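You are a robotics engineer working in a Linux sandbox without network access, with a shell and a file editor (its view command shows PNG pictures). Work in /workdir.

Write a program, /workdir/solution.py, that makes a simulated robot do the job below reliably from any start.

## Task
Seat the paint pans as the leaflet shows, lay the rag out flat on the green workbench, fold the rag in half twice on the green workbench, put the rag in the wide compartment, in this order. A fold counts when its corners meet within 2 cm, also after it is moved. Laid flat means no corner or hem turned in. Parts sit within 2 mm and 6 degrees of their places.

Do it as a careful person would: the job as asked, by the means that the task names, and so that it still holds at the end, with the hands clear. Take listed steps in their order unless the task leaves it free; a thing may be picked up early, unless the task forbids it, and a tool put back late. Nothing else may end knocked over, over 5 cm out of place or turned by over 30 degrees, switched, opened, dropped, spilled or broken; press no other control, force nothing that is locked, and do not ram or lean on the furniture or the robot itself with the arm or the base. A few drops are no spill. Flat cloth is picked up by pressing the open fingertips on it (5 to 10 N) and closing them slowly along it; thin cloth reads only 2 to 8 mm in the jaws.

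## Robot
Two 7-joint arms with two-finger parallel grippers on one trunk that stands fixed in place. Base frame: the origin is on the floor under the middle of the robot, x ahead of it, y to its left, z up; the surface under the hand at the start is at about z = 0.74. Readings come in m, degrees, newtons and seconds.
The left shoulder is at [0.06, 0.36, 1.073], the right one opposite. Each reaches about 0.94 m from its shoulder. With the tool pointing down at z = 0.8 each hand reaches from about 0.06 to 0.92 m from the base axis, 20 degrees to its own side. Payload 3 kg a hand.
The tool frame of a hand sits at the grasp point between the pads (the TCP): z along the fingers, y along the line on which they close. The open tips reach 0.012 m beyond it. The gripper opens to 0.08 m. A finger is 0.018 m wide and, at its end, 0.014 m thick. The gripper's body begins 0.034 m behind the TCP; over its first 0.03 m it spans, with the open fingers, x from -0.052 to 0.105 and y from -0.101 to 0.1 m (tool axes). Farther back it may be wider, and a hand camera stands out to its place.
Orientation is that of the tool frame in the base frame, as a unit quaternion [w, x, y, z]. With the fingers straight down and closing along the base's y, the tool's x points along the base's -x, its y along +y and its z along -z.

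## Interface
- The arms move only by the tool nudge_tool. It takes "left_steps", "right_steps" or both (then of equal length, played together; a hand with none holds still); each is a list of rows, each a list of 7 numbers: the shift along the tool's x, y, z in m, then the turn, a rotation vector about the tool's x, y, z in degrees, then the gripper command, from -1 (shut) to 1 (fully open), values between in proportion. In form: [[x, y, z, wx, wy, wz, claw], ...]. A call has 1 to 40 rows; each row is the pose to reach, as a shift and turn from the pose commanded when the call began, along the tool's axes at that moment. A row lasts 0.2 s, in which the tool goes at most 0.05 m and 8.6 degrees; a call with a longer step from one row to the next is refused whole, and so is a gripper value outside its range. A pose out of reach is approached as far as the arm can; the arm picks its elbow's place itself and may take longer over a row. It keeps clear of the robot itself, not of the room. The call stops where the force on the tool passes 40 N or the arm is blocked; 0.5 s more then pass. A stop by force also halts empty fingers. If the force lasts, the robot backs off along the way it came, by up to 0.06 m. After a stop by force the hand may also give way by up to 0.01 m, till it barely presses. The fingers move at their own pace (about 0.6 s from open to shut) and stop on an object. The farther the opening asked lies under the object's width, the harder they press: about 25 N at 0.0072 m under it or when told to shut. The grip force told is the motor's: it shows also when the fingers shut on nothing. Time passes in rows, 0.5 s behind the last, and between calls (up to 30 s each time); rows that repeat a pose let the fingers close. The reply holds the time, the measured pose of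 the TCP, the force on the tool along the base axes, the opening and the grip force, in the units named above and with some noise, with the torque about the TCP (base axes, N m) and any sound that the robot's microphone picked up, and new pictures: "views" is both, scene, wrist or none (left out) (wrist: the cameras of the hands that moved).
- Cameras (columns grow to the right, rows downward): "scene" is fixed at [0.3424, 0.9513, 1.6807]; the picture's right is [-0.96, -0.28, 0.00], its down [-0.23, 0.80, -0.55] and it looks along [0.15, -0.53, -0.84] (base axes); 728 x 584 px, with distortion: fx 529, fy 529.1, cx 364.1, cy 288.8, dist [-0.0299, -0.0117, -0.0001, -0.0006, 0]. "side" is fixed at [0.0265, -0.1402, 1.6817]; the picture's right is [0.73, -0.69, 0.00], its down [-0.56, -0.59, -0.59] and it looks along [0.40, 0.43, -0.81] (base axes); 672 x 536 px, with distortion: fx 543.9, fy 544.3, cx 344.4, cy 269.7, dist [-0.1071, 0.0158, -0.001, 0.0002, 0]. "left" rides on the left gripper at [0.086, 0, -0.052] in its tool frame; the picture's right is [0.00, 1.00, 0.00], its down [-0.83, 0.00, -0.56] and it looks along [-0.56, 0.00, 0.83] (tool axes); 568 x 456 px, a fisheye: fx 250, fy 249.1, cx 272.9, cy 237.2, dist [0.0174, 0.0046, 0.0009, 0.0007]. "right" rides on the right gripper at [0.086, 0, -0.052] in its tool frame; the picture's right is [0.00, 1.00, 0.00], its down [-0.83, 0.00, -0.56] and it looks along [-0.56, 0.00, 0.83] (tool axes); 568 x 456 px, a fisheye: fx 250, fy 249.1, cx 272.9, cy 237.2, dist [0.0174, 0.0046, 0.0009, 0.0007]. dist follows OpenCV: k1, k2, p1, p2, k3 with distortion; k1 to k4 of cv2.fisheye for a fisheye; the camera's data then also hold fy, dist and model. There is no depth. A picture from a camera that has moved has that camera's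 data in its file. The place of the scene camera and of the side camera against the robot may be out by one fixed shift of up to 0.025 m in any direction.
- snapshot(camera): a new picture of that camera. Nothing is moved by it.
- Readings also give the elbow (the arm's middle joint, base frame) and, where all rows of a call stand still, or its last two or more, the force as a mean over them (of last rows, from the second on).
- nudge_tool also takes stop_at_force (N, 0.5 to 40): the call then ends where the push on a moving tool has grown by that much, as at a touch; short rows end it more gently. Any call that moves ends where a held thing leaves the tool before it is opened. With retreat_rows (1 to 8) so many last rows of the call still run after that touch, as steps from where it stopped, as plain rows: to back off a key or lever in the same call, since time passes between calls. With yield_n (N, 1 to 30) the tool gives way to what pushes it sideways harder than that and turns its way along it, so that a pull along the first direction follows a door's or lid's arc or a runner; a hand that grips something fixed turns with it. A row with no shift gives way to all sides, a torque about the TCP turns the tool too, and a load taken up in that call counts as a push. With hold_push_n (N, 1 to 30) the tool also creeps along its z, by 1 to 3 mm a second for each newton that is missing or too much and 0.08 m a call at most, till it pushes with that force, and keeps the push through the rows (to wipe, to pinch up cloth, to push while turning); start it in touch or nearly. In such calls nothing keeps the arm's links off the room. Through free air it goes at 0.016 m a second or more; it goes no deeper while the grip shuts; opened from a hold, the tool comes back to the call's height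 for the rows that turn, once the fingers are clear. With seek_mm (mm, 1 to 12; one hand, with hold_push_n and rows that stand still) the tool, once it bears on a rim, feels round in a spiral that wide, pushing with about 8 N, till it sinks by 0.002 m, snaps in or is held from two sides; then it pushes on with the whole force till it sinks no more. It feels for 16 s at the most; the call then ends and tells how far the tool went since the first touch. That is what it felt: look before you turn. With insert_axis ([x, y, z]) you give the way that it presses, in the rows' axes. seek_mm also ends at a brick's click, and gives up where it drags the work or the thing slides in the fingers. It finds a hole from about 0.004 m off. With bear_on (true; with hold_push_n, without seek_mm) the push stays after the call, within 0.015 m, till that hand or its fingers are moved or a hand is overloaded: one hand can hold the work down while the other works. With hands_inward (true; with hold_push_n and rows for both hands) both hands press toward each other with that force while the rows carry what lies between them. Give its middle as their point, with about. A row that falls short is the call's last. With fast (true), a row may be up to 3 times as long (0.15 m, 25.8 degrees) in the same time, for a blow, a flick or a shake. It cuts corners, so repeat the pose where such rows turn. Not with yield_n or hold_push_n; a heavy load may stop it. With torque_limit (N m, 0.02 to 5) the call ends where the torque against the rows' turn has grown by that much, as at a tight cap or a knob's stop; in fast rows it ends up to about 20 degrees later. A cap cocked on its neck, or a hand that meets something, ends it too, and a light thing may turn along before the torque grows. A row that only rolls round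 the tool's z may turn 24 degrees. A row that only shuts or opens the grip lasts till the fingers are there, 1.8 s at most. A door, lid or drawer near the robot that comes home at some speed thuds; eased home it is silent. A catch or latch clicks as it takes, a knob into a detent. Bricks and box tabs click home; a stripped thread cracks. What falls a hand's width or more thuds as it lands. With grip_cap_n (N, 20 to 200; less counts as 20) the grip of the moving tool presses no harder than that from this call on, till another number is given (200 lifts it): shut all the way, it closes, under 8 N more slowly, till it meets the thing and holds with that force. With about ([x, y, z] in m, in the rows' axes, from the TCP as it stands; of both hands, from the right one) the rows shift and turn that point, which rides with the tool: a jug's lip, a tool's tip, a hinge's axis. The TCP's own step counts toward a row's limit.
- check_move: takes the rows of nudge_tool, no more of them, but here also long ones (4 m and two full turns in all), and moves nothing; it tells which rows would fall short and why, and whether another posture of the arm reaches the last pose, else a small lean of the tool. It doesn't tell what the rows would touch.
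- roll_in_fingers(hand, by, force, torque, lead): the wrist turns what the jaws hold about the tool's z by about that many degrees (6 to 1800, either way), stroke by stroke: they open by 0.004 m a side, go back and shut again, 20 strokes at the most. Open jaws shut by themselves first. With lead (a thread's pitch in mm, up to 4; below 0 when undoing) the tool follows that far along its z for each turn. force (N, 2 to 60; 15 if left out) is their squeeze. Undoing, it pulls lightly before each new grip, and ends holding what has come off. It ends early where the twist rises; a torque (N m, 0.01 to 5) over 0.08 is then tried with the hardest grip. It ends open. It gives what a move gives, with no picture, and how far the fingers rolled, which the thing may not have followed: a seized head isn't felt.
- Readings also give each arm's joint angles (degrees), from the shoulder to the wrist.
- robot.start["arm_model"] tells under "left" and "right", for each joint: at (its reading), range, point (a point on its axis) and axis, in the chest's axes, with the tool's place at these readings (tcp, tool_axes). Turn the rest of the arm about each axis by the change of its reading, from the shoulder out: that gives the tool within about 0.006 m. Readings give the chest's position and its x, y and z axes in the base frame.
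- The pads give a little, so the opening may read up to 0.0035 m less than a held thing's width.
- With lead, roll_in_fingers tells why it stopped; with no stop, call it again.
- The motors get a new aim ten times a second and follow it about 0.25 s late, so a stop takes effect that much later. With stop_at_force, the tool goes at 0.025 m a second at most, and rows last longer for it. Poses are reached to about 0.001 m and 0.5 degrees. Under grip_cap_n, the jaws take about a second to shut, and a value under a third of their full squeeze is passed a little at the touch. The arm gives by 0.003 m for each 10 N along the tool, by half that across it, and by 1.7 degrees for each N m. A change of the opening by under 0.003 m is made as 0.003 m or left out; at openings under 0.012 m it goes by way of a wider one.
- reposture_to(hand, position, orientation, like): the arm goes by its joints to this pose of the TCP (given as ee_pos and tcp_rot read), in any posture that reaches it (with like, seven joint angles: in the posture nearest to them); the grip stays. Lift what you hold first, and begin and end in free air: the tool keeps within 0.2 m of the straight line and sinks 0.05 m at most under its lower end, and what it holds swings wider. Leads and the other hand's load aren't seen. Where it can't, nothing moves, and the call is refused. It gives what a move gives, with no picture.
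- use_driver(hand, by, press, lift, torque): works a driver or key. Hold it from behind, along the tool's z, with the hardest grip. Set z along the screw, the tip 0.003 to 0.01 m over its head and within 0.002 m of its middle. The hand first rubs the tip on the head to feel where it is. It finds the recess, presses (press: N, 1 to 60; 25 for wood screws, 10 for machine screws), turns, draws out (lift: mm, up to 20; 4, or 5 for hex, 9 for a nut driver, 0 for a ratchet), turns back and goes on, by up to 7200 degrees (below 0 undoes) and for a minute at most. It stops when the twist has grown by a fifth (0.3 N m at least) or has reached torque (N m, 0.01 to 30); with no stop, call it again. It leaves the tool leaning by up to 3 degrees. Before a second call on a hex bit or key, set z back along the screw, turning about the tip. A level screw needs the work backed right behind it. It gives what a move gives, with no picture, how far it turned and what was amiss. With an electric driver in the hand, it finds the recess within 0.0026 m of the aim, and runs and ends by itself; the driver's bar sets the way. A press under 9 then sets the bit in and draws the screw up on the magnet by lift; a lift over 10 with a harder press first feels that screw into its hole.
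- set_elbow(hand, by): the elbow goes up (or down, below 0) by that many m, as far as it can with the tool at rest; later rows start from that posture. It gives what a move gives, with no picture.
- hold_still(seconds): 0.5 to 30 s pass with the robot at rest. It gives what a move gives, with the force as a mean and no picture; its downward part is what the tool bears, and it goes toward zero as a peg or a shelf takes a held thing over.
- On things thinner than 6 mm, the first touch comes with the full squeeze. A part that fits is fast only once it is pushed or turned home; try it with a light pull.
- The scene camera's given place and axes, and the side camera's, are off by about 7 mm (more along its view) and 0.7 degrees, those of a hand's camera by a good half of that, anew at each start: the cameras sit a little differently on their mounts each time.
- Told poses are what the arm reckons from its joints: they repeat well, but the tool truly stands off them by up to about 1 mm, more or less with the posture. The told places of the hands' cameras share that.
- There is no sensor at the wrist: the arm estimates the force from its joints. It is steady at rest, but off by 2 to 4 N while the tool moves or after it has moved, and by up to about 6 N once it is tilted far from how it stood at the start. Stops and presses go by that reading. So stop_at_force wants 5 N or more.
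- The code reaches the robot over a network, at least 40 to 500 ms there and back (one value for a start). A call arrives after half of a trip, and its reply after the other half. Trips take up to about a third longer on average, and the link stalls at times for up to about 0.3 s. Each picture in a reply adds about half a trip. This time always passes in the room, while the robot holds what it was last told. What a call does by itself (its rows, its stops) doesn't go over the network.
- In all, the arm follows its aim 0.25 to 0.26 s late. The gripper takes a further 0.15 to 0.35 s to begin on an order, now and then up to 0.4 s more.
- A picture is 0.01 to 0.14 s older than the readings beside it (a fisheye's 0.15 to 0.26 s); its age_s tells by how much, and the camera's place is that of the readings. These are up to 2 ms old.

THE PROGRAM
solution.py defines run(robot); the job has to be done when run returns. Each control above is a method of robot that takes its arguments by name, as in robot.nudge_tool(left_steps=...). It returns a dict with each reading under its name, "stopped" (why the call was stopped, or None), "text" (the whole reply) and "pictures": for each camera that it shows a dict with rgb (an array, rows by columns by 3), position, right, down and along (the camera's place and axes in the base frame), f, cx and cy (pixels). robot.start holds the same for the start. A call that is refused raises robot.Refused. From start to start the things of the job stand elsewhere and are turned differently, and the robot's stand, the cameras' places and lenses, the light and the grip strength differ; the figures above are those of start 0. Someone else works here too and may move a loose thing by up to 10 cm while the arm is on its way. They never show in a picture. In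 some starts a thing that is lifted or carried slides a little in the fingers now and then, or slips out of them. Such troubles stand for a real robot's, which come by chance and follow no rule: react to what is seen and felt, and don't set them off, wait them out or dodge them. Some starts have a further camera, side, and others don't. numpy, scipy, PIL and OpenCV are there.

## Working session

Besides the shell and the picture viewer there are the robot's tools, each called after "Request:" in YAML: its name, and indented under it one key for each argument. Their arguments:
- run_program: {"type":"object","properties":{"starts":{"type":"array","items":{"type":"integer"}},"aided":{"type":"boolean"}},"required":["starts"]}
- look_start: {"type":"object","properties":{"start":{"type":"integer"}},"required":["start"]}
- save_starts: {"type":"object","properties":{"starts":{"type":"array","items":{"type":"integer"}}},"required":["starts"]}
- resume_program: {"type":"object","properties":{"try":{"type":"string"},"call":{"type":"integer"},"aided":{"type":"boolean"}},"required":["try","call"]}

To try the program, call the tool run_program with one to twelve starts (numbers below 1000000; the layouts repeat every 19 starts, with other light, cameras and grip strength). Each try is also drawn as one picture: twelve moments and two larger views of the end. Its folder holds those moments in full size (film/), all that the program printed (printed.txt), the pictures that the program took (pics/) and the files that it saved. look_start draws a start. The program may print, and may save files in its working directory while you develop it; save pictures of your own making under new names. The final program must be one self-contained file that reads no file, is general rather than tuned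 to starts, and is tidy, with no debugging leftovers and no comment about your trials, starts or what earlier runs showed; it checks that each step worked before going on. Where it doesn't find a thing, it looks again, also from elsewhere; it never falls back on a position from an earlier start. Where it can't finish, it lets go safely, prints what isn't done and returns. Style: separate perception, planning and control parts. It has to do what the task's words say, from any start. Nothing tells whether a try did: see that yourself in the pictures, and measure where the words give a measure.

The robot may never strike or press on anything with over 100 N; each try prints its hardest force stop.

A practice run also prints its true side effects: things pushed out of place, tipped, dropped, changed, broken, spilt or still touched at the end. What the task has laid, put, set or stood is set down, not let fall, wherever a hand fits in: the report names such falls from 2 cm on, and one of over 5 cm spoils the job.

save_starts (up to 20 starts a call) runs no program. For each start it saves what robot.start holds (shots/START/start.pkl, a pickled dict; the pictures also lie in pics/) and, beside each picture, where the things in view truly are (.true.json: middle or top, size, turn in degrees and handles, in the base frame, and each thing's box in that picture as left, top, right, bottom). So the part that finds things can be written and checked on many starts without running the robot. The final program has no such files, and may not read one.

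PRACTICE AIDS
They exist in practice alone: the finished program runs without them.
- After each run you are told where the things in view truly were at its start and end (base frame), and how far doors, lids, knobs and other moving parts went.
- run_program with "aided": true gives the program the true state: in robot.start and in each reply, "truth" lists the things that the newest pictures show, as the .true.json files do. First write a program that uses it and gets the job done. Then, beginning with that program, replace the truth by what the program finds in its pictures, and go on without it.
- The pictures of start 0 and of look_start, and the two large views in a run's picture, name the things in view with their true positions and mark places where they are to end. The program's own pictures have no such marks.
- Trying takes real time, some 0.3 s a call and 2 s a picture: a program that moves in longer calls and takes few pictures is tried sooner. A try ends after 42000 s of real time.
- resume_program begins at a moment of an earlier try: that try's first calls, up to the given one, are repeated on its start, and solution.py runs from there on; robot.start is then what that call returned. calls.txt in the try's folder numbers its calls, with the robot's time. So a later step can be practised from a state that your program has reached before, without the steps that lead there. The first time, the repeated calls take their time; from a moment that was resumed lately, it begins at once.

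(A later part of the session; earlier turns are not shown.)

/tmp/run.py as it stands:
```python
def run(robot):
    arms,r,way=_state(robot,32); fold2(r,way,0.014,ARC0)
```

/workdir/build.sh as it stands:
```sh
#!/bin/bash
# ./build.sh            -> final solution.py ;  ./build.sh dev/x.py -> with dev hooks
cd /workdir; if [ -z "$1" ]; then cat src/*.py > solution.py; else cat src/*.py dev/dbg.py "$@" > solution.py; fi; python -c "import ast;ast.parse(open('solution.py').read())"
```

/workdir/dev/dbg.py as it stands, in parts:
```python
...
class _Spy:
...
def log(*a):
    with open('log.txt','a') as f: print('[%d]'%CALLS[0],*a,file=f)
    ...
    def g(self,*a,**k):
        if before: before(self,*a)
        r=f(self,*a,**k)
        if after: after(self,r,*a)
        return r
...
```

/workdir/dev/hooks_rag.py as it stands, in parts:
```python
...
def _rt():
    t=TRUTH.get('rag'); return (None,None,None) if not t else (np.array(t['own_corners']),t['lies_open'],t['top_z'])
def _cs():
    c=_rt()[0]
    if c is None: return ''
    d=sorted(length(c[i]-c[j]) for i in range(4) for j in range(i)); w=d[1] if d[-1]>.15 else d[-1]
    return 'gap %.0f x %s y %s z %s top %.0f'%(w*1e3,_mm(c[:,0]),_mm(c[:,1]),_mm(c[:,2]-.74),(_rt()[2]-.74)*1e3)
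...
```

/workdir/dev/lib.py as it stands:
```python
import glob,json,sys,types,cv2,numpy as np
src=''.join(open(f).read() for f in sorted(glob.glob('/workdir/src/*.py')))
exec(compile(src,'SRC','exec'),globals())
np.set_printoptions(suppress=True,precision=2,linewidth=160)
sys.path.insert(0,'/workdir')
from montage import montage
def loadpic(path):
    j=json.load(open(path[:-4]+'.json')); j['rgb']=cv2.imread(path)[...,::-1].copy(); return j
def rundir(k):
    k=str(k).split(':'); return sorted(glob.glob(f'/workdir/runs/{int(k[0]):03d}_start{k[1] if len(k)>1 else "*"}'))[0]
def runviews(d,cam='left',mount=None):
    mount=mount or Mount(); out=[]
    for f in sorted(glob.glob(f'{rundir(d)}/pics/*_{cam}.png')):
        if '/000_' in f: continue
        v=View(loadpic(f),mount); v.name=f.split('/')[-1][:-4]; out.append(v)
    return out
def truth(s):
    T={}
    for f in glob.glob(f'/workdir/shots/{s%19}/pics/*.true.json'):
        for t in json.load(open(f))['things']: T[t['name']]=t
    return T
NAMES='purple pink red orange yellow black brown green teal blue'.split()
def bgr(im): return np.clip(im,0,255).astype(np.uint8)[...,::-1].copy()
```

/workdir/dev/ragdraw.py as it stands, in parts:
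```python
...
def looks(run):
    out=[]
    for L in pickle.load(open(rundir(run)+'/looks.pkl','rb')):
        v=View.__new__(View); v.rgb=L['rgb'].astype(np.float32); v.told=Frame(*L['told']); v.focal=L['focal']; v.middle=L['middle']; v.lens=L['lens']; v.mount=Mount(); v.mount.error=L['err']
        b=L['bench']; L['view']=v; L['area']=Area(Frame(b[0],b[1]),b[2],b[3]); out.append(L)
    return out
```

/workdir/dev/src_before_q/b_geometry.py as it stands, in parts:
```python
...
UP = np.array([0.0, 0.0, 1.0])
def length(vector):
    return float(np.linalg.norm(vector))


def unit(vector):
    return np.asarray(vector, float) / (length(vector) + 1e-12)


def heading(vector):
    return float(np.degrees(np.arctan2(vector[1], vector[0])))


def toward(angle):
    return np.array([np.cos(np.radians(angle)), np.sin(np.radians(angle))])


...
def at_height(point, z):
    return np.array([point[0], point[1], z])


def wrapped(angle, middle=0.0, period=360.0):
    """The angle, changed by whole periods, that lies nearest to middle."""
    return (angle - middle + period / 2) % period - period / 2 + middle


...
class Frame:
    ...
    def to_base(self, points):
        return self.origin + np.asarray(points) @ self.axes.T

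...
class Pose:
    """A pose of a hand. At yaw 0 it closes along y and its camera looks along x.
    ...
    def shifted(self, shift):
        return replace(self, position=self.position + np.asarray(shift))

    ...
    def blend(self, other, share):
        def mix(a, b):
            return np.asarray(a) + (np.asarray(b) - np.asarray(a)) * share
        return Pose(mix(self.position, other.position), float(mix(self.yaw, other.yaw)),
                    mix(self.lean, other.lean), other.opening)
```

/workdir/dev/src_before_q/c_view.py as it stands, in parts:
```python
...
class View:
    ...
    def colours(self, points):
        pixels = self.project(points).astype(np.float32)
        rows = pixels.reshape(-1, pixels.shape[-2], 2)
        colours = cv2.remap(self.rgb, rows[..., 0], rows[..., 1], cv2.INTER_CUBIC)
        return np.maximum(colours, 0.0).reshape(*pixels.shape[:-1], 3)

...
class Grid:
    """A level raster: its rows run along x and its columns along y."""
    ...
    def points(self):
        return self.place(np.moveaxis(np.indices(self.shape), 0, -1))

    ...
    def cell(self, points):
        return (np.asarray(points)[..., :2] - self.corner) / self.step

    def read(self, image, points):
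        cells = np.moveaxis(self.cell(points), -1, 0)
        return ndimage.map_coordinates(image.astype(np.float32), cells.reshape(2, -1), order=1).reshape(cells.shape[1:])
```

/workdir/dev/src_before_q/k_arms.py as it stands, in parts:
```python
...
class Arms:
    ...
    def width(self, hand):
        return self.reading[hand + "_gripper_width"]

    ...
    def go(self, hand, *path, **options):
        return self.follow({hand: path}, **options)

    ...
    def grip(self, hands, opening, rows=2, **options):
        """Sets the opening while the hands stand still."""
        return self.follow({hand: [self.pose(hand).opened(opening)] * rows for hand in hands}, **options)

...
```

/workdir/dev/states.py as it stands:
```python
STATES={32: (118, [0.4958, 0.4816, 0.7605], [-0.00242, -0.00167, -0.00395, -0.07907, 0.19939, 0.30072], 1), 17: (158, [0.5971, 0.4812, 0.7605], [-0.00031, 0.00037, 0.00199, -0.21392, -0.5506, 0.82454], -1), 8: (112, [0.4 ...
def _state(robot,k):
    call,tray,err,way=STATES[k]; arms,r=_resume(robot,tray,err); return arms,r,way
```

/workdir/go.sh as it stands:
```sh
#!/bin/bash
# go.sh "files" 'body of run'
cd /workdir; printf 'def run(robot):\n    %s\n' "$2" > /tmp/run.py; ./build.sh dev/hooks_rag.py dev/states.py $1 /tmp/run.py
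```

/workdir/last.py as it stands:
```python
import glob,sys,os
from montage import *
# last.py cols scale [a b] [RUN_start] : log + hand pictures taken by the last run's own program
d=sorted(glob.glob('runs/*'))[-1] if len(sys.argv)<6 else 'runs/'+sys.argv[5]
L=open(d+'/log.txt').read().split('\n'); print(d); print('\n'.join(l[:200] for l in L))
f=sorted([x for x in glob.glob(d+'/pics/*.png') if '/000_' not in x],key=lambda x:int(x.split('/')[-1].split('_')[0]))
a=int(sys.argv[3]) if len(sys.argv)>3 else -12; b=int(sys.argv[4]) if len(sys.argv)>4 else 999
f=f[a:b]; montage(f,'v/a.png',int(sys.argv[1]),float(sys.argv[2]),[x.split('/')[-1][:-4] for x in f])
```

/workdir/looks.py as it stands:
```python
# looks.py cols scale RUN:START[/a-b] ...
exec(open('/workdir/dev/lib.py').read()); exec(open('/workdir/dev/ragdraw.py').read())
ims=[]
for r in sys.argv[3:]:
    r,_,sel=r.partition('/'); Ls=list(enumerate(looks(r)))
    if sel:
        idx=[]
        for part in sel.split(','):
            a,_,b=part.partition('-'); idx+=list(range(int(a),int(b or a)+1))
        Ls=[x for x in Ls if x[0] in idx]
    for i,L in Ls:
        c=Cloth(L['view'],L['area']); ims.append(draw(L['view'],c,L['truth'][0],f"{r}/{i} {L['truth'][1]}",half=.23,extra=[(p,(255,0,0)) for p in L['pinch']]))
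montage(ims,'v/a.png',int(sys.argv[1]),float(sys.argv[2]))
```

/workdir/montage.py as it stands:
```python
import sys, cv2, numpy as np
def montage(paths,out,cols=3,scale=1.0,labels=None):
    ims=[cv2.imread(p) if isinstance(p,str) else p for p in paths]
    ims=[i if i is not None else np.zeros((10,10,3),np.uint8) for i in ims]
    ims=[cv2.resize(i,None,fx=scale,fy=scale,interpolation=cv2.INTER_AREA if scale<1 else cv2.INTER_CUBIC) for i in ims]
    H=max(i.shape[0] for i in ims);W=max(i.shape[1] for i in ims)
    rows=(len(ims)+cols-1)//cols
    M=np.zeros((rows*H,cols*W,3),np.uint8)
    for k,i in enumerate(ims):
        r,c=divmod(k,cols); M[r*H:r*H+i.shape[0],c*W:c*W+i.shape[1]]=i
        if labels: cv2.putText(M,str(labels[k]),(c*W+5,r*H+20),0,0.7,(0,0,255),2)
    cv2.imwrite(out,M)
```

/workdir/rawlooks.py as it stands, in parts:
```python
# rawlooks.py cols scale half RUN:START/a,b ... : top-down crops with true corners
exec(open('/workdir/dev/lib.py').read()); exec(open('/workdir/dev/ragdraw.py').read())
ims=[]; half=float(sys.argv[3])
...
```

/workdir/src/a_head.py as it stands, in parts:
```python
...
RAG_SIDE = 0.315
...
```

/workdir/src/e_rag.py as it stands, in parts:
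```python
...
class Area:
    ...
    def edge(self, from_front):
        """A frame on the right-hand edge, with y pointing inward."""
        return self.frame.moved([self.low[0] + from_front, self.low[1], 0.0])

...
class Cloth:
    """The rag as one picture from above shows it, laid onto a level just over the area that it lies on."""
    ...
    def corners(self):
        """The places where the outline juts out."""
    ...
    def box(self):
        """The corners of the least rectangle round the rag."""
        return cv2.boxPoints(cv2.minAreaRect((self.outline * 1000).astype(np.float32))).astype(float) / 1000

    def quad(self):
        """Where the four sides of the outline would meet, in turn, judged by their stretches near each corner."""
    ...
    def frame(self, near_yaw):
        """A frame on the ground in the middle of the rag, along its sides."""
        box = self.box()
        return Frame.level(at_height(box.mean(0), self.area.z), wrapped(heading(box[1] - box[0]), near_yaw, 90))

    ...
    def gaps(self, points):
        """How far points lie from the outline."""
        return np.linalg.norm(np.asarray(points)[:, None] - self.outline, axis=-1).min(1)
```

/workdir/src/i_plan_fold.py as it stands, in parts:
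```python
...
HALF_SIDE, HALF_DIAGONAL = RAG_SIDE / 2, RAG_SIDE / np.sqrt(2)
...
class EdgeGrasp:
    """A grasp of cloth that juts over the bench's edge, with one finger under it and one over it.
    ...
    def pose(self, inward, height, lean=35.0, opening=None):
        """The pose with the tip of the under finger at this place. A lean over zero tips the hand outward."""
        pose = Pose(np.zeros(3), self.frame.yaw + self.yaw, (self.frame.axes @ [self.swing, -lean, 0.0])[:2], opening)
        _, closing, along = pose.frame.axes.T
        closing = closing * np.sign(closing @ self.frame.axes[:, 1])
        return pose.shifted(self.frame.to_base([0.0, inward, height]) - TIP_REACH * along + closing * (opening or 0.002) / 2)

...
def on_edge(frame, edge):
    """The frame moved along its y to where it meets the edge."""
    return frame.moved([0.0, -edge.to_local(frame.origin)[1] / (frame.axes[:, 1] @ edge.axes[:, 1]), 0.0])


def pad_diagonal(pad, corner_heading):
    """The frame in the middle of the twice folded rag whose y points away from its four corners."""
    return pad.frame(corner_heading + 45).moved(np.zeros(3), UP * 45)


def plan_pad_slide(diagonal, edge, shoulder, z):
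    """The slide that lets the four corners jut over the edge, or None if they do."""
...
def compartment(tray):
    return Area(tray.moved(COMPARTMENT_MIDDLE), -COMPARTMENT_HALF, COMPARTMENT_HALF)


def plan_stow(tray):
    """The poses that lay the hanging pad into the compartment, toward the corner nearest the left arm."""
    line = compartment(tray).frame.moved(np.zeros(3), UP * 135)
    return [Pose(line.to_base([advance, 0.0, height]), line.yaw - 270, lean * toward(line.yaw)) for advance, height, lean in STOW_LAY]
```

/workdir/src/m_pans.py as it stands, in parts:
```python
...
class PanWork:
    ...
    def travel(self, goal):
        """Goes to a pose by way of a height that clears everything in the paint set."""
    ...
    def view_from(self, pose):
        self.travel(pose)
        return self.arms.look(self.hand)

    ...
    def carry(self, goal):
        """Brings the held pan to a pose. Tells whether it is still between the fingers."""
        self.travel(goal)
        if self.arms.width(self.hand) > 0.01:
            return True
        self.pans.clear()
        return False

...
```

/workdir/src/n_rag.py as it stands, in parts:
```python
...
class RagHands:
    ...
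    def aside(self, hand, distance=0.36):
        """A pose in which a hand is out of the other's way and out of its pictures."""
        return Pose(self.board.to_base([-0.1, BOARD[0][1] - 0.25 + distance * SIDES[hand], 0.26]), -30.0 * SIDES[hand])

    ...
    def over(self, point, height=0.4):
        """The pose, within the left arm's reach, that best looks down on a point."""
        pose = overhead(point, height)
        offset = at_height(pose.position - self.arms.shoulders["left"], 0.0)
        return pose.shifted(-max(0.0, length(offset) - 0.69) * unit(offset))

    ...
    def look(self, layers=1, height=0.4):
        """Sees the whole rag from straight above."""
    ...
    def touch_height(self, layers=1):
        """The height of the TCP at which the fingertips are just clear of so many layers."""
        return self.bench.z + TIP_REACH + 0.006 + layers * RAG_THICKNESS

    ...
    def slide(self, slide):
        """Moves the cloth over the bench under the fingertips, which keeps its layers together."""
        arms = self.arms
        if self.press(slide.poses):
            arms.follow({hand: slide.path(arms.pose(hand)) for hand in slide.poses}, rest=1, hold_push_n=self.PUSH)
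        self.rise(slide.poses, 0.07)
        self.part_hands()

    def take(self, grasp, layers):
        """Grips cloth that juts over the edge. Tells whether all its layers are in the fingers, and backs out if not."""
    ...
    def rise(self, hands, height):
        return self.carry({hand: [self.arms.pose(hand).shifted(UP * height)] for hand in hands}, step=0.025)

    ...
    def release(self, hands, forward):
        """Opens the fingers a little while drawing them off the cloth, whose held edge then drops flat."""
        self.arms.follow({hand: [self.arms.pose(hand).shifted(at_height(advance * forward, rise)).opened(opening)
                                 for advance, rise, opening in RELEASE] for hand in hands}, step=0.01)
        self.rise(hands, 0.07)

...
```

View /workdir/v/a.png

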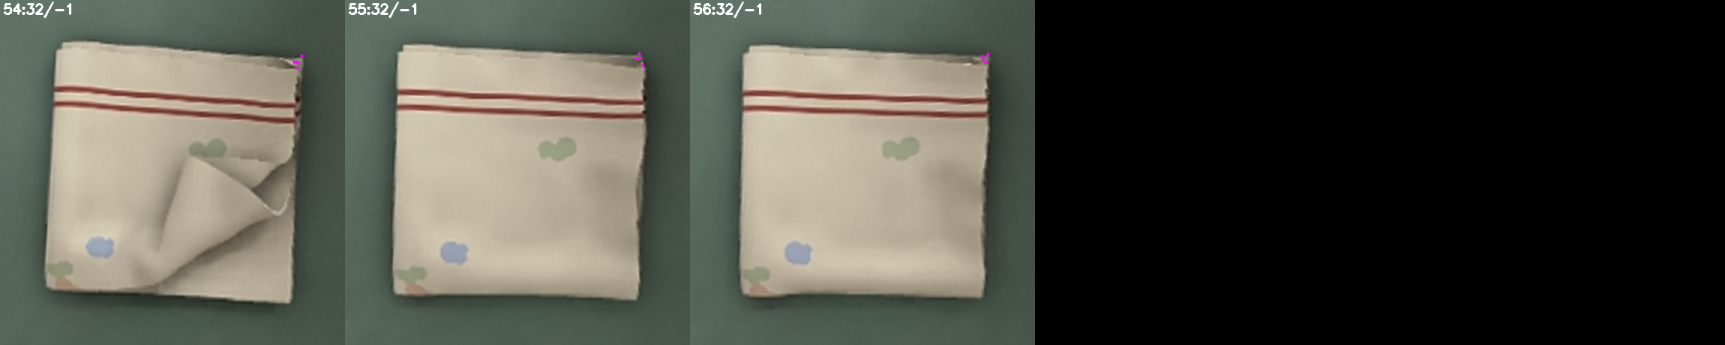

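```bash
cd /workdir && cat > dev/u4.py <<'EOF'
def tamp(r,point,outward,z,op=0.):
    arms=r.arms; p=Pose(at_height(point,z+.012+.009),wrapped(heading(outward),arms.pose('left').yaw,90),opening=op); back=at_height(-.02*outward,0)
    r.travel({'left':p.shifted(back+UP*.05)})
    arms.go('left',p.shifted(back+UP*.012),p,step=.01)
    arms.grip(['left'],None,rows=6,hold_push_n=6); r.rise(['left'],.06)
LAY1=((-0.146, 0.25, 15), (-0.136, 0.205, 15), (-0.046, 0.165, 25), (0.024, 0.09, 30), (0.061, 0.046, 30))
def corner_test(r,heading0,yaw,lay,pre=True,watch=True):
    global STOW_LAY
    STOW_LAY=lay; arms=r.arms; edge=r.bench.edge(r.PAD_SITE); pad=r.look(4,.3); h=heading0
    r.travel({"right": r.aside("right", 0.75)})
    if pre:
        d=pad_diagonal(pad,h); tamp(r,d.to_base([0,-HALF_DIAGONAL/2+.016,0])[:2],-d.axes[:2,1],r.bench.z); pad=r.look(4,.3)
    for _ in range(4):
        diagonal=pad_diagonal(pad,h); slide=plan_pad_slide(diagonal,edge,arms.shoulders["left"],r.touch_height(6))
        if slide is None: break
        r.slide(slide); r.spot,h=slide.goal,edge.yaw-90; pad=r.look(4,.3)
    if not r.take(EdgeGrasp("left",on_edge(diagonal,edge),yaw,-10.),3.5): return
    taken,path=arms.pose('left'),plan_stow(r.board)
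    hanging=Pose(taken.position+[0,.1,.27],taken.yaw); lift=[taken.shifted(UP*.03),taken.blend(hanging,.5).shifted([0,-.02,.02]),hanging]
    r.carry({'left':lift},step=.018,rest=3); r.carry({'left':path[:1]},step=.03,rest=6)
    if watch:
        for p in path[2:]:
            r.carry({'left':path[1:3] if p is path[2] else [p]},step=.012); arms.robot.snapshot(camera='scene'); log('w %.1f'%(arms.width('left')*1e3),_cs())
    else: r.carry({'left':path[1:]},step=.012,rest=1)
    r.release(['left'],unit(path[-1].lean)); floor=compartment(r.board)
    Cloth(r.view_from(r.over(floor.frame.origin,.3)),floor,4,paleness)
    c=_rt()[0].mean(0); out=toward(135); tamp(r,c[:2]-.014*out,out,floor.z); Cloth(r.view_from(r.over(floor.frame.origin,.3)),floor,4,paleness)
EOF
./go.sh dev/u4.py 'arms,r,way=_state(robot,32); r.spot=np.array([.452,.085,.74]); corner_test(r,135,0.,LAY1)'; tail -1 runs/055_start32/calls.txt
```

```text
131 350.4 s snapshot
```

Request:
resume_program:
  try: "055_start32"
  call: 131
  aided: true

```text
start 32: the program ran to its end; ended at 440 s after 39 calls; force stops 0; side effects: none; picture: runs/057_start32/film.png
truly, at the start (base frame, m): yellow paint pan middle [0.358, 0.68, 0.756], turned 1.0 degrees; orange paint pan middle [0.295, 0.598, 0.756], turned 3.0 degrees; red paint pan middle [0.358, 0.516, 0.756], turned 0.0 degrees; pink paint pan middle [0.295, 0.434, 0.756], turned 2.0 degrees; purple paint pan middle [0.293, 0.816, 0.756], turned 74.0 degrees; blue paint pan middle [0.358, 0.434, 0.756], turned 3.0 degrees; teal paint pan middle [0.365, 0.582, 0.756], turned 50.0 degrees; green paint pan middle [0.281, 0.516, 0.756], turned 76.0 degrees; brown paint pan middle [0.249, 0.643, 0.747], turned -179.0 degrees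; black paint pan middle [0.358, 0.762, 0.756], turned -2.0 degrees; rag middle [0.483, 0.084, 0.768], its own corners [[0.53, 0.105, 0.743], [0.457, 0.174, 0.741], [0.527, 0.156, 0.792], [0.473, -0.025, 0.741]], 20% lying open; green workbench top [0.657, 0.568, 0.74], turned 90.0 degrees; wide compartment top [0.527, 0.692, 0.755], turned 90.0 degrees; blue t-shirt middle [0.715, -0.279, 0.735], its own corners (two of the hem, then the upper outer ends) [[0.72, -0.198, 0.702], [0.738, -0.274, 0.701], [0.617, -0.295, 0.701], [0.788, -0.218, 0.703]], the middle of its top edge [0.663, -0.37, 0.702], 17% lying open
truly, at the end (base frame, m): yellow paint pan middle [0.358, 0.68, 0.756], turned 1.0 degrees; orange paint pan middle [0.295, 0.598, 0.756], turned 3.0 degrees; red paint pan middle [0.358, 0.516, 0.756], turned 0.0 degrees; pink paint pan middle [0.295, 0.434, 0.756], turned 2.0 degrees; purple paint pan middle [0.293, 0.816, 0.756], turned 74.0 degrees; blue paint pan middle [0.358, 0.434, 0.756], turned 3.0 degrees; teal paint pan middle [0.365, 0.582, 0.756], turned 50.0 degrees; green paint pan middle [0.281, 0.516, 0.756], turned 76.0 degrees; brown paint pan middle [0.249, 0.643, 0.747], turned -179.0 degrees; black paint pan middle [0.358, 0.762, 0.756], turned -2.0 degrees; rag middle [0.53, 0.7, 0.759], its own corners [[0.446, 0.756, 0.768], [0.446, 0.765, 0.756], [0.445, 0.764, 0.757], [0.448, 0.761, 0.769]], 27% lying open; green workbench top [0.657, 0.568, 0.74], turned 90.0 degrees; wide compartment top [0.527, 0.692, 0.755], turned 90.0 degrees; sketch box middle [0.527, 0.598, 0.761], turned -90.0 degrees; paint leaflet middle [0.777, 0.536, 0.873], turned -89.0 degrees; paint board middle [0.465, 0.598, 0.75], turned -90.0 degrees
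```

```bash
cd /workdir && python last.py 4 0.8 -8
```

```text
runs/057_start32
[2] look 0 L4 size 0.25 [156 158 153 153]  gap 17 x [388 380 377 384] y [159 160 161 156] z [16  1  3 17] top 18 t 352
[7]   LOST [0.0]
[9] look 1 L4 size 0.25 [156 159 155 152]  gap 12 x [385 380 377 381] y [160 160 161 161] z [12  1  3 12] top 18 t 367
[9]   slide [454  82] [359 -71] 136
[17] look 2 L4 size 0.23 [154 137 131 158] cut gap 19 x [357 360 361 358] y [-174 -176 -180 -178] z [11 -7 -4 12] top 17 t 389
[21]   take True left [ 360 -144] yaw 0.0 w 7.3
[25] w 4.4 gap 6 x [550 550 549 549] y [661 664 662 662] z [199 194 198 200] top 200
[27] w 4.4 gap 6 x [499 500 498 498] y [712 714 713 713] z [123 118 121 124] top 124
[29] w 4.4 gap 6 x [472 473 471 471] y [739 741 739 740] z [79 74 77 80] top 80
[33] == stowed 3 L4 size 0.19 [118 154 119 156]  gap 15 x [446 446 445 448] y [756 765 764 760] z [28 16 17 30] top 30 
[37]   LOST [0.0]
[39] == stowed 4 L4 size 0.19 [117 155 119 156]  gap 15 x [446 446 445 448] y [756 765 764 761] z [28 16 17 29] top 29 
```

View /workdir/v/a.png

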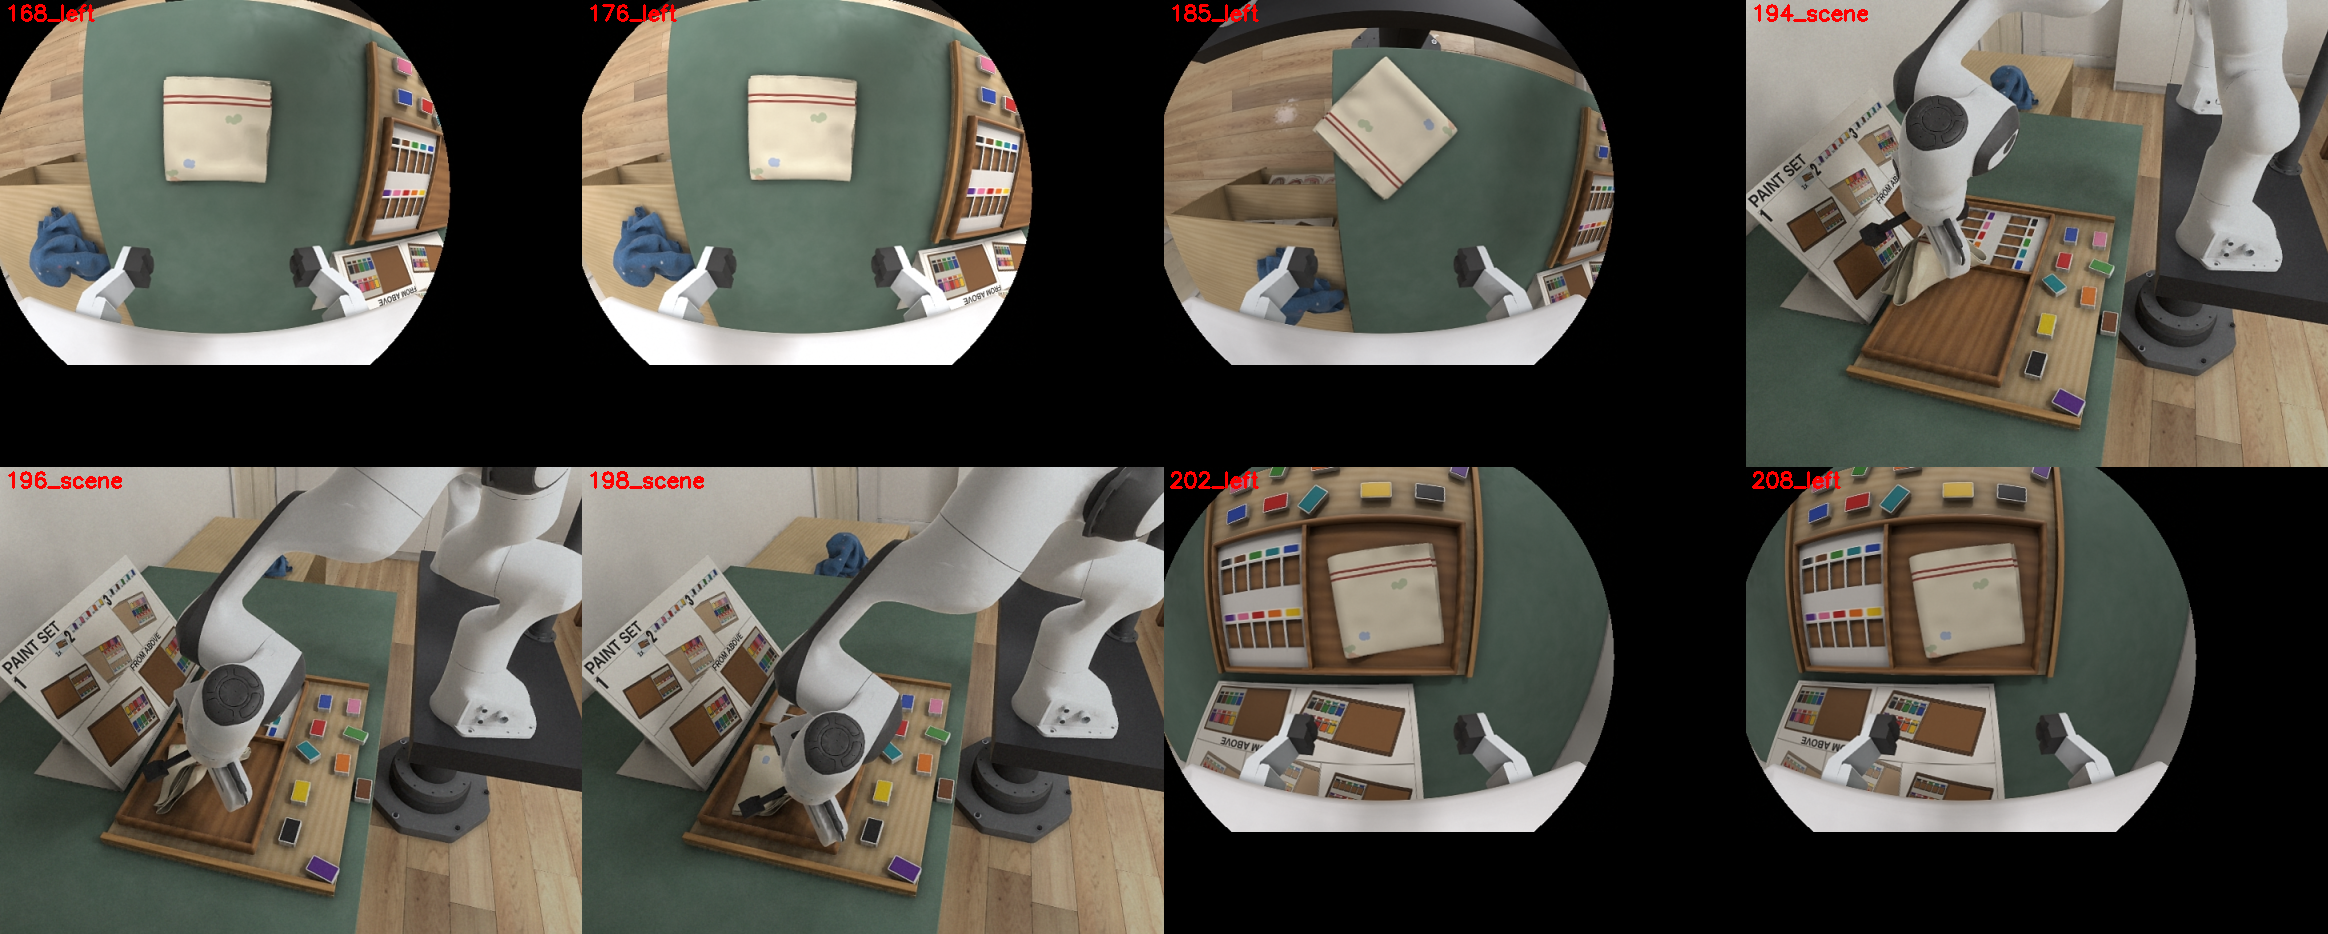

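```bash
cd /workdir && cat > /tmp/c.py <<'EOF'
exec(open('/workdir/dev/lib.py').read()); exec(open('/workdir/dev/ragdraw.py').read())
import os
from multiprocessing import Pool
def work(d):
    out=[]; k=os.path.basename(d); name='%d:%s'%(int(k[:3]),k.split('start')[1])
    try: Ls=looks(name)
    except Exception as e: return out
    for i,L in enumerate(Ls):
        T,op,top=L['truth']
        if T is None or op<.95 or L.get('layers',1)!=1: continue
        c=Cloth(L['view'],L['area'])
        if c.outline is None or c.cut_off or c.size<.96*RAG_SIDE**2: continue
        q=c.quad(); g=c.gaps(q); box=c.box(); gb=c.gaps(box)
        for j in range(4):
            n=np.linalg.norm(T[:,:2]-q[j],axis=1).argmin(); ins=length(T[n,:2]-q[j])
            gr=Grid(q[j],.05,c.grid.z,.0007); im=bgr(L['view'].colours(gr.points()))
            P=lambda p: tuple(int(round(v)) for v in gr.cell(np.asarray(p))[::-1])
            cv2.circle(im,P(q[j]),2,(0,255,0),-1); cv2.circle(im,P(T[n]),2,(255,0,255),-1)
            out.append((name,i,n,g[j]*1e3,gb[j]*1e3,ins*1e3,(T[n,2]-.74)*1e3,im))
    return out
R=sum(Pool(6).map(work,[d for d in sorted(glob.glob('runs/*')) if os.path.exists(d+'/looks.pkl') and d[5:8] in('027','028','036','048')]),[])
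pickle.dump(R,open('/tmp/corners.pkl','wb')); print(len(R))
a=np.array([r[3:7] for r in R])
for lo,hi in ((0,3),(3,4),(4,5),(5,6),(6,7),(7,8),(8,9),(9,11),(11,15),(15,99)):
    m=(a[:,0]>=lo)&(a[:,0]<hi); print(lo,hi,m.sum(),'inset>10:',(a[m,2]>10).sum(),'>14:',(a[m,2]>14).sum(),'z>9:',(a[m,3]>9).sum())
ims=[]
for r in sorted(R,key=lambda r:r[3]):
    if (r[3]<11 and (r[5]>9.5 or r[6]>11)) or 6.5<r[3]<11:
        im=r[7].copy(); cv2.putText(im,'g%.0f i%.0f z%.0f c%d'%(r[3],r[5],r[6],r[2]),(2,14),0,.5,(255,255,0),1); cv2.putText(im,'%s/%d'%r[:2],(2,138),0,.4,(255,255,0),1); ims.append(im)
print(len(ims)); montage(ims[:78],'v/a.png',13,1.0)
EOF
nproc; time python /tmp/c.py
```

```text
2
488
0 3 157 inset>10: 8 >14: 4 z>9: 30
3 4 112 inset>10: 1 >14: 1 z>9: 7
4 5 85 inset>10: 2 >14: 0 z>9: 1
5 6 43 inset>10: 2 >14: 1 z>9: 0
6 7 23 inset>10: 3 >14: 1 z>9: 1
7 8 17 inset>10: 6 >14: 5 z>9: 2
8 9 9 inset>10: 6 >14: 2 z>9: 1
9 11 5 inset>10: 5 >14: 3 z>9: 0
11 15 19 inset>10: 19 >14: 14 z>9: 7
15 99 18 inset>10: 18 >14: 18 z>9: 1
74
real	0m26.074s
user	0m42.996s
sys	0m3.378s
```

View /workdir/v/a.png

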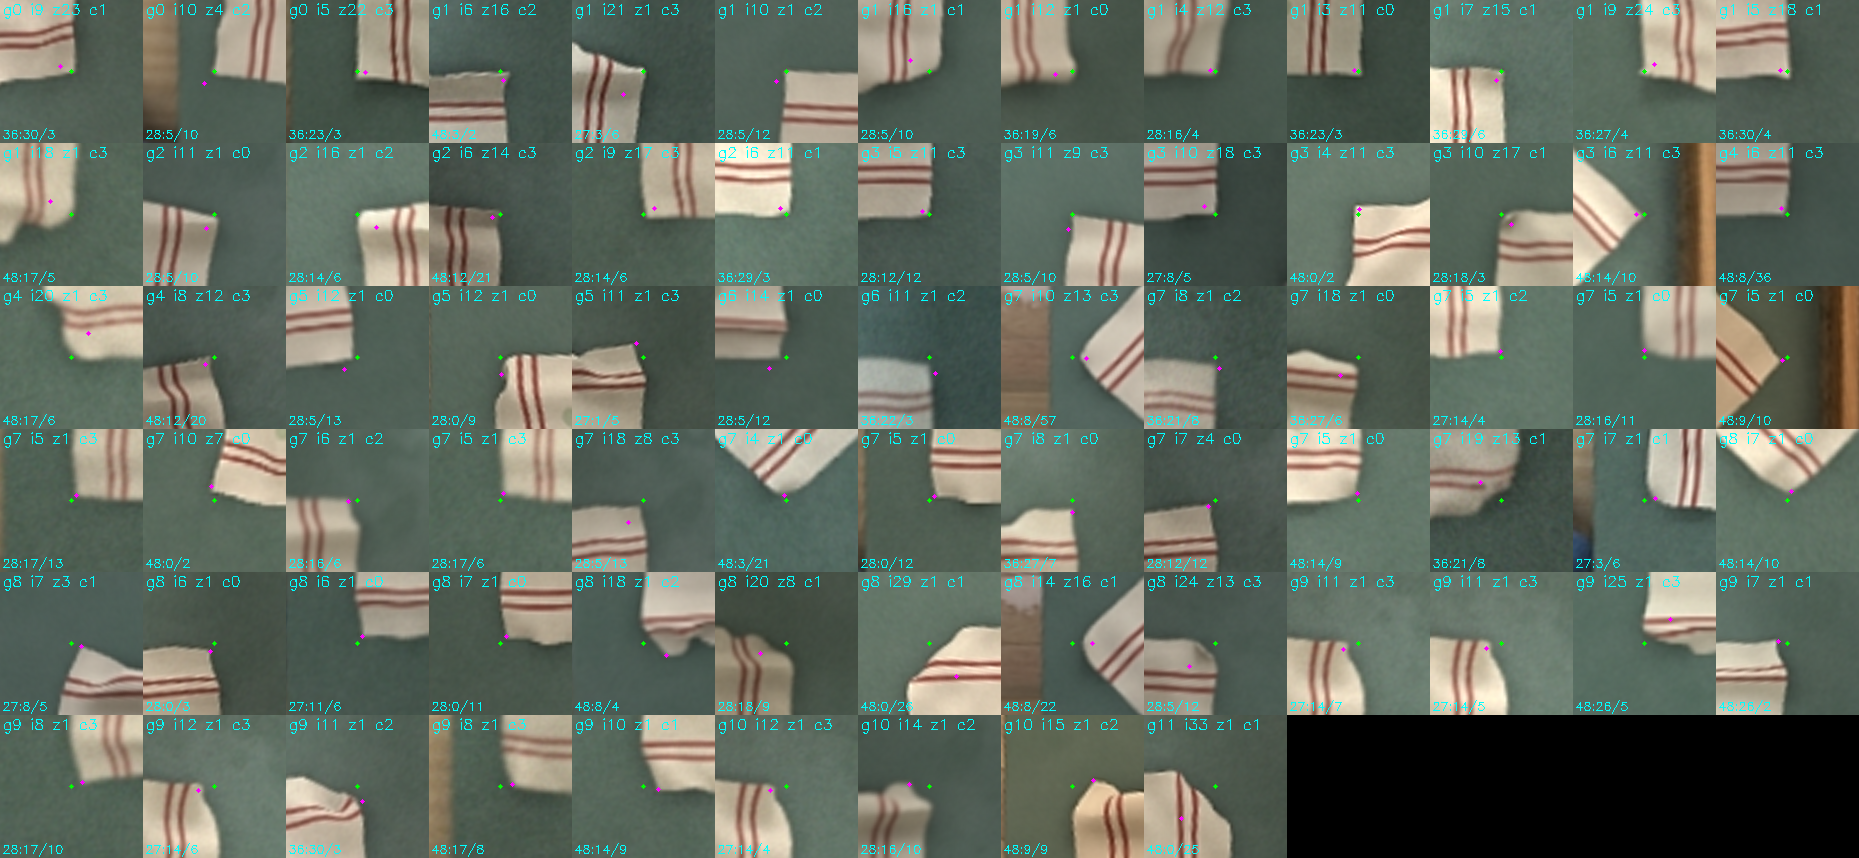

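```bash
cd /workdir && python looks.py 6 0.7 48:12/0-4,6,8,12-19 48:14/1-8 48:17/3
```

```text
(no output)
```

View /workdir/v/a.png

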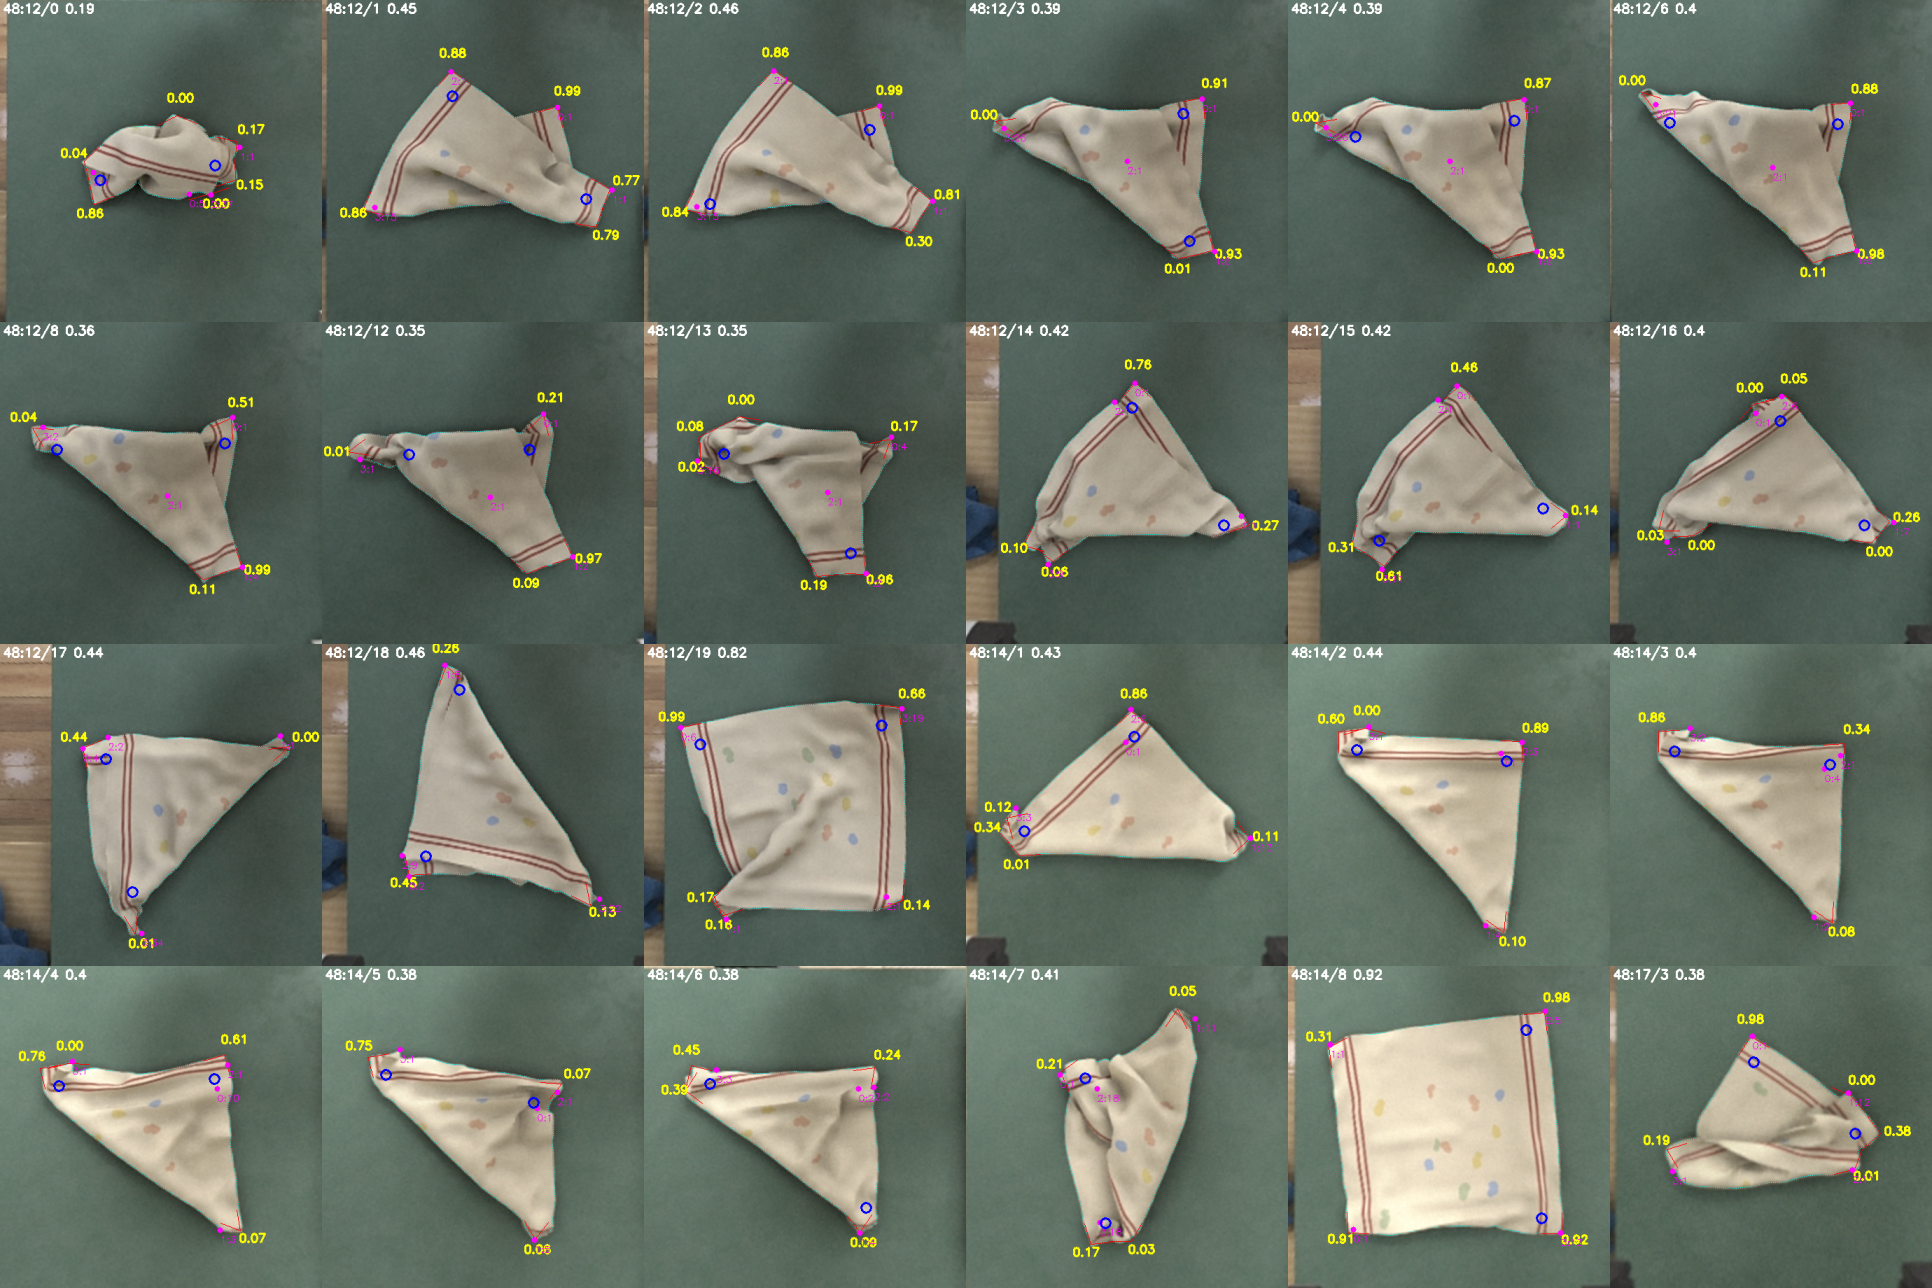

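```bash
cd /workdir && for s in 14 12; do grep -v "changed by as much" runs/048_start$s/log.txt | grep -E "pinch|APPR|stopped" | cut -c1-150 | head -26; echo; done; grep -h -B2 -A1 "stopped" runs/048_start*/log.txt | grep -v "changed by as much" | grep stopped | cut -c8-110 | sed 's/[0-9.]\+/N/g' | sort | uniq -c
```

```text
[22]   pinch True l [452 181 758] y-65 w2.8 r [481   3 758] y108 w7.7  c1@41 c3@29
[37]   pinch True l [574 125 758] y-47 w6.5 r [709 -32 758] y143 w7.1  c0@14 c3@35
[54]   pinch True l [446 223 758] y-91 w6.8 r [430   8 758] y97 w8.7  c0@14 c3@38
[71]   pinch True l [444 223 758] y-86 w8.1 r [424   0 758] y91 w5.3  c0@11 c3@39
[88]   pinch True l [410 223 758] y-75 w4.0 r [421   1 758] y99 w6.5  c0@16 c3@40
[105]   pinch True l [461 216 758] y-93 w5.3 r [421   5 758] y99 w4.3  c0@9 c3@41
[122]   pinch True l [577 248 758] y-141 w5.9 r [400  25 758] y53 w7.4  c1@36 c3@22
[123]    stopped: in row 2 (left hand): the held thing left the tool; the commanded pose is now the 
[137]   pinch True l [693 102 758] y-162 w2.2 r [486  73 758] y22 w7.4  c3@9 c2@25
[152]   pinch True l [763 255 758] y-180 w5.0 r [493 233 758] y7 w2.5  c3@27 c2@36
[167]    stopped: in row 7 (left hand): the force on the tool passed its limit at 69 N (the readings
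[184]   pinch True l [583 246 758] y-133 w2.8 r [397  48 758] y47 w3.1  c0@152 c1@154

[24]   pinch True l [470 200 759] y-73 w3.9 r [491  36 759] y113 w3.1  c2@40 c3@14
[39]    stopped: in row 3 (left hand): the force on the tool passed its limit at 40 N (the readings
[41]   pinch False l [717 274 759] y-119 w0.0 r [570  82 759] y55 w0.0  c1@39 c2@36
[51]   pinch True l [618 218 759] y-75 w2.3 r [725 -10 759] y155 w2.7  c0@37 c3@13
[65] APPROACH FAILED [('left', '[598 230 759] y-165', '[604 231 838] y-167'), ('right', '[417 221 759] y2', '[417 221 830] y2')]
[65]   pinch False l [598 230 759] y-165 w42.9 r [417 221 759] y2 w42.5  c1@37 c0@34
[75]   pinch True l [427 233 759] y-79 w3.5 r [450   6 759] y99 w3.1  c0@34 c3@33
[89] APPROACH FAILED [('left', '[591 219 759] y-165', '[595 218 836] y-167'), ('right', '[413 215 759] y-5', '[414 215 830] y-5')]
[89]   pinch False l [591 219 759] y-165 w42.9 r [413 215 759] y-5 w42.5  c1@36 c0@35
[99]   pinch True l [424 226 759] y-85 w2.3 r [422 -14 759] y72 w2.3  c0@35 c3@25
[115]    stopped: in row 16 (left hand): the arm was blocked (arm near the other arm); the commanded
[115] APPROACH FAILED [('left', '[601 223 759] y-163', '[626 225 867] y-172'), ('right', '[426 215 759] y4', '[403 214 866] y2')]
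[115]   pinch False l [601 223 759] y-163 w42.9 r [426 215 759] y4 w43.3  c1@36 c0@39
[125]   pinch True l [436 233 759] y-65 w3.1 r [445  -7 759] y87 w2.7  c0@39 c3@38
[141] APPROACH FAILED [('left', '[602 216 759] y-167', '[618 216 851] y-172'), ('right', '[443 214 759] y5', '[432 214 845] y4')]
[141]   pinch False l [602 216 759] y-167 w42.9 r [443 214 759] y5 w43.3  c1@36 c0@48
[151]   pinch False l [591 194 759] y-135 w0.0 r [413   7 759] y82 w0.0  c1@60 c3@47
[161]   pinch False l [580 226 759] y-117 w0.0 r [454  33 759] y71 w3.1  c1@43 c3@65
[172]   pinch True l [447 204 759] y-59 w2.7 r [454  31 759] y102 w4.3  c0@55 c3@71
[189]   pinch True l [585 179 759] y-90 w2.3 r [443  -2 759] y60 w7.8  c1@36 c3@34
[204]   pinch False l [734 223 759] y-142 w8.6 r [566  93 759] y45 w0.0  c1@29 c2@27
[215]   pinch True l [709 220 759] y-51 w2.3 r [755 -14 759] y139 w3.1  c1@34 c3@38
[230]   pinch True l [731 252 759] y-135 w4.7 r [582 133 759] y40 w4.3  c1@40 c2@35
[249]   pinch True l [617  17 759] y-147 w5.9 r [427 -20 759] y11 w3.1  c3@47 c2@31
[264]   pinch True l [731  14 759] y-168 w2.3 r [493  62 759] y-19 w4.7  c2@32 c1@39
[279]   pinch True l [487 212 759] y-97 w2.3 r [514 -47 759] y102 w3.5  c3@31 c0@34

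      1    stopped: in row N (right hand): the force on the tool passed its limit at N N (the reading
      5   stopped: in row N (left hand): the arm was blocked (arm near the other arm); the commanded
      2   stopped: in row N (left hand): the force on the tool passed its limit at N N (the readings
      3   stopped: in row N (left hand): the held thing left the tool; the commanded pose is now the 
      4   stopped: in row N (right hand): the held thing left the tool; the commanded pose is now the
      1  stopped: in row N (left hand): the force on the tool passed its limit at N N (the readings
      1  stopped: in row N (right hand): the held thing left the tool; the commanded pose is now the
```

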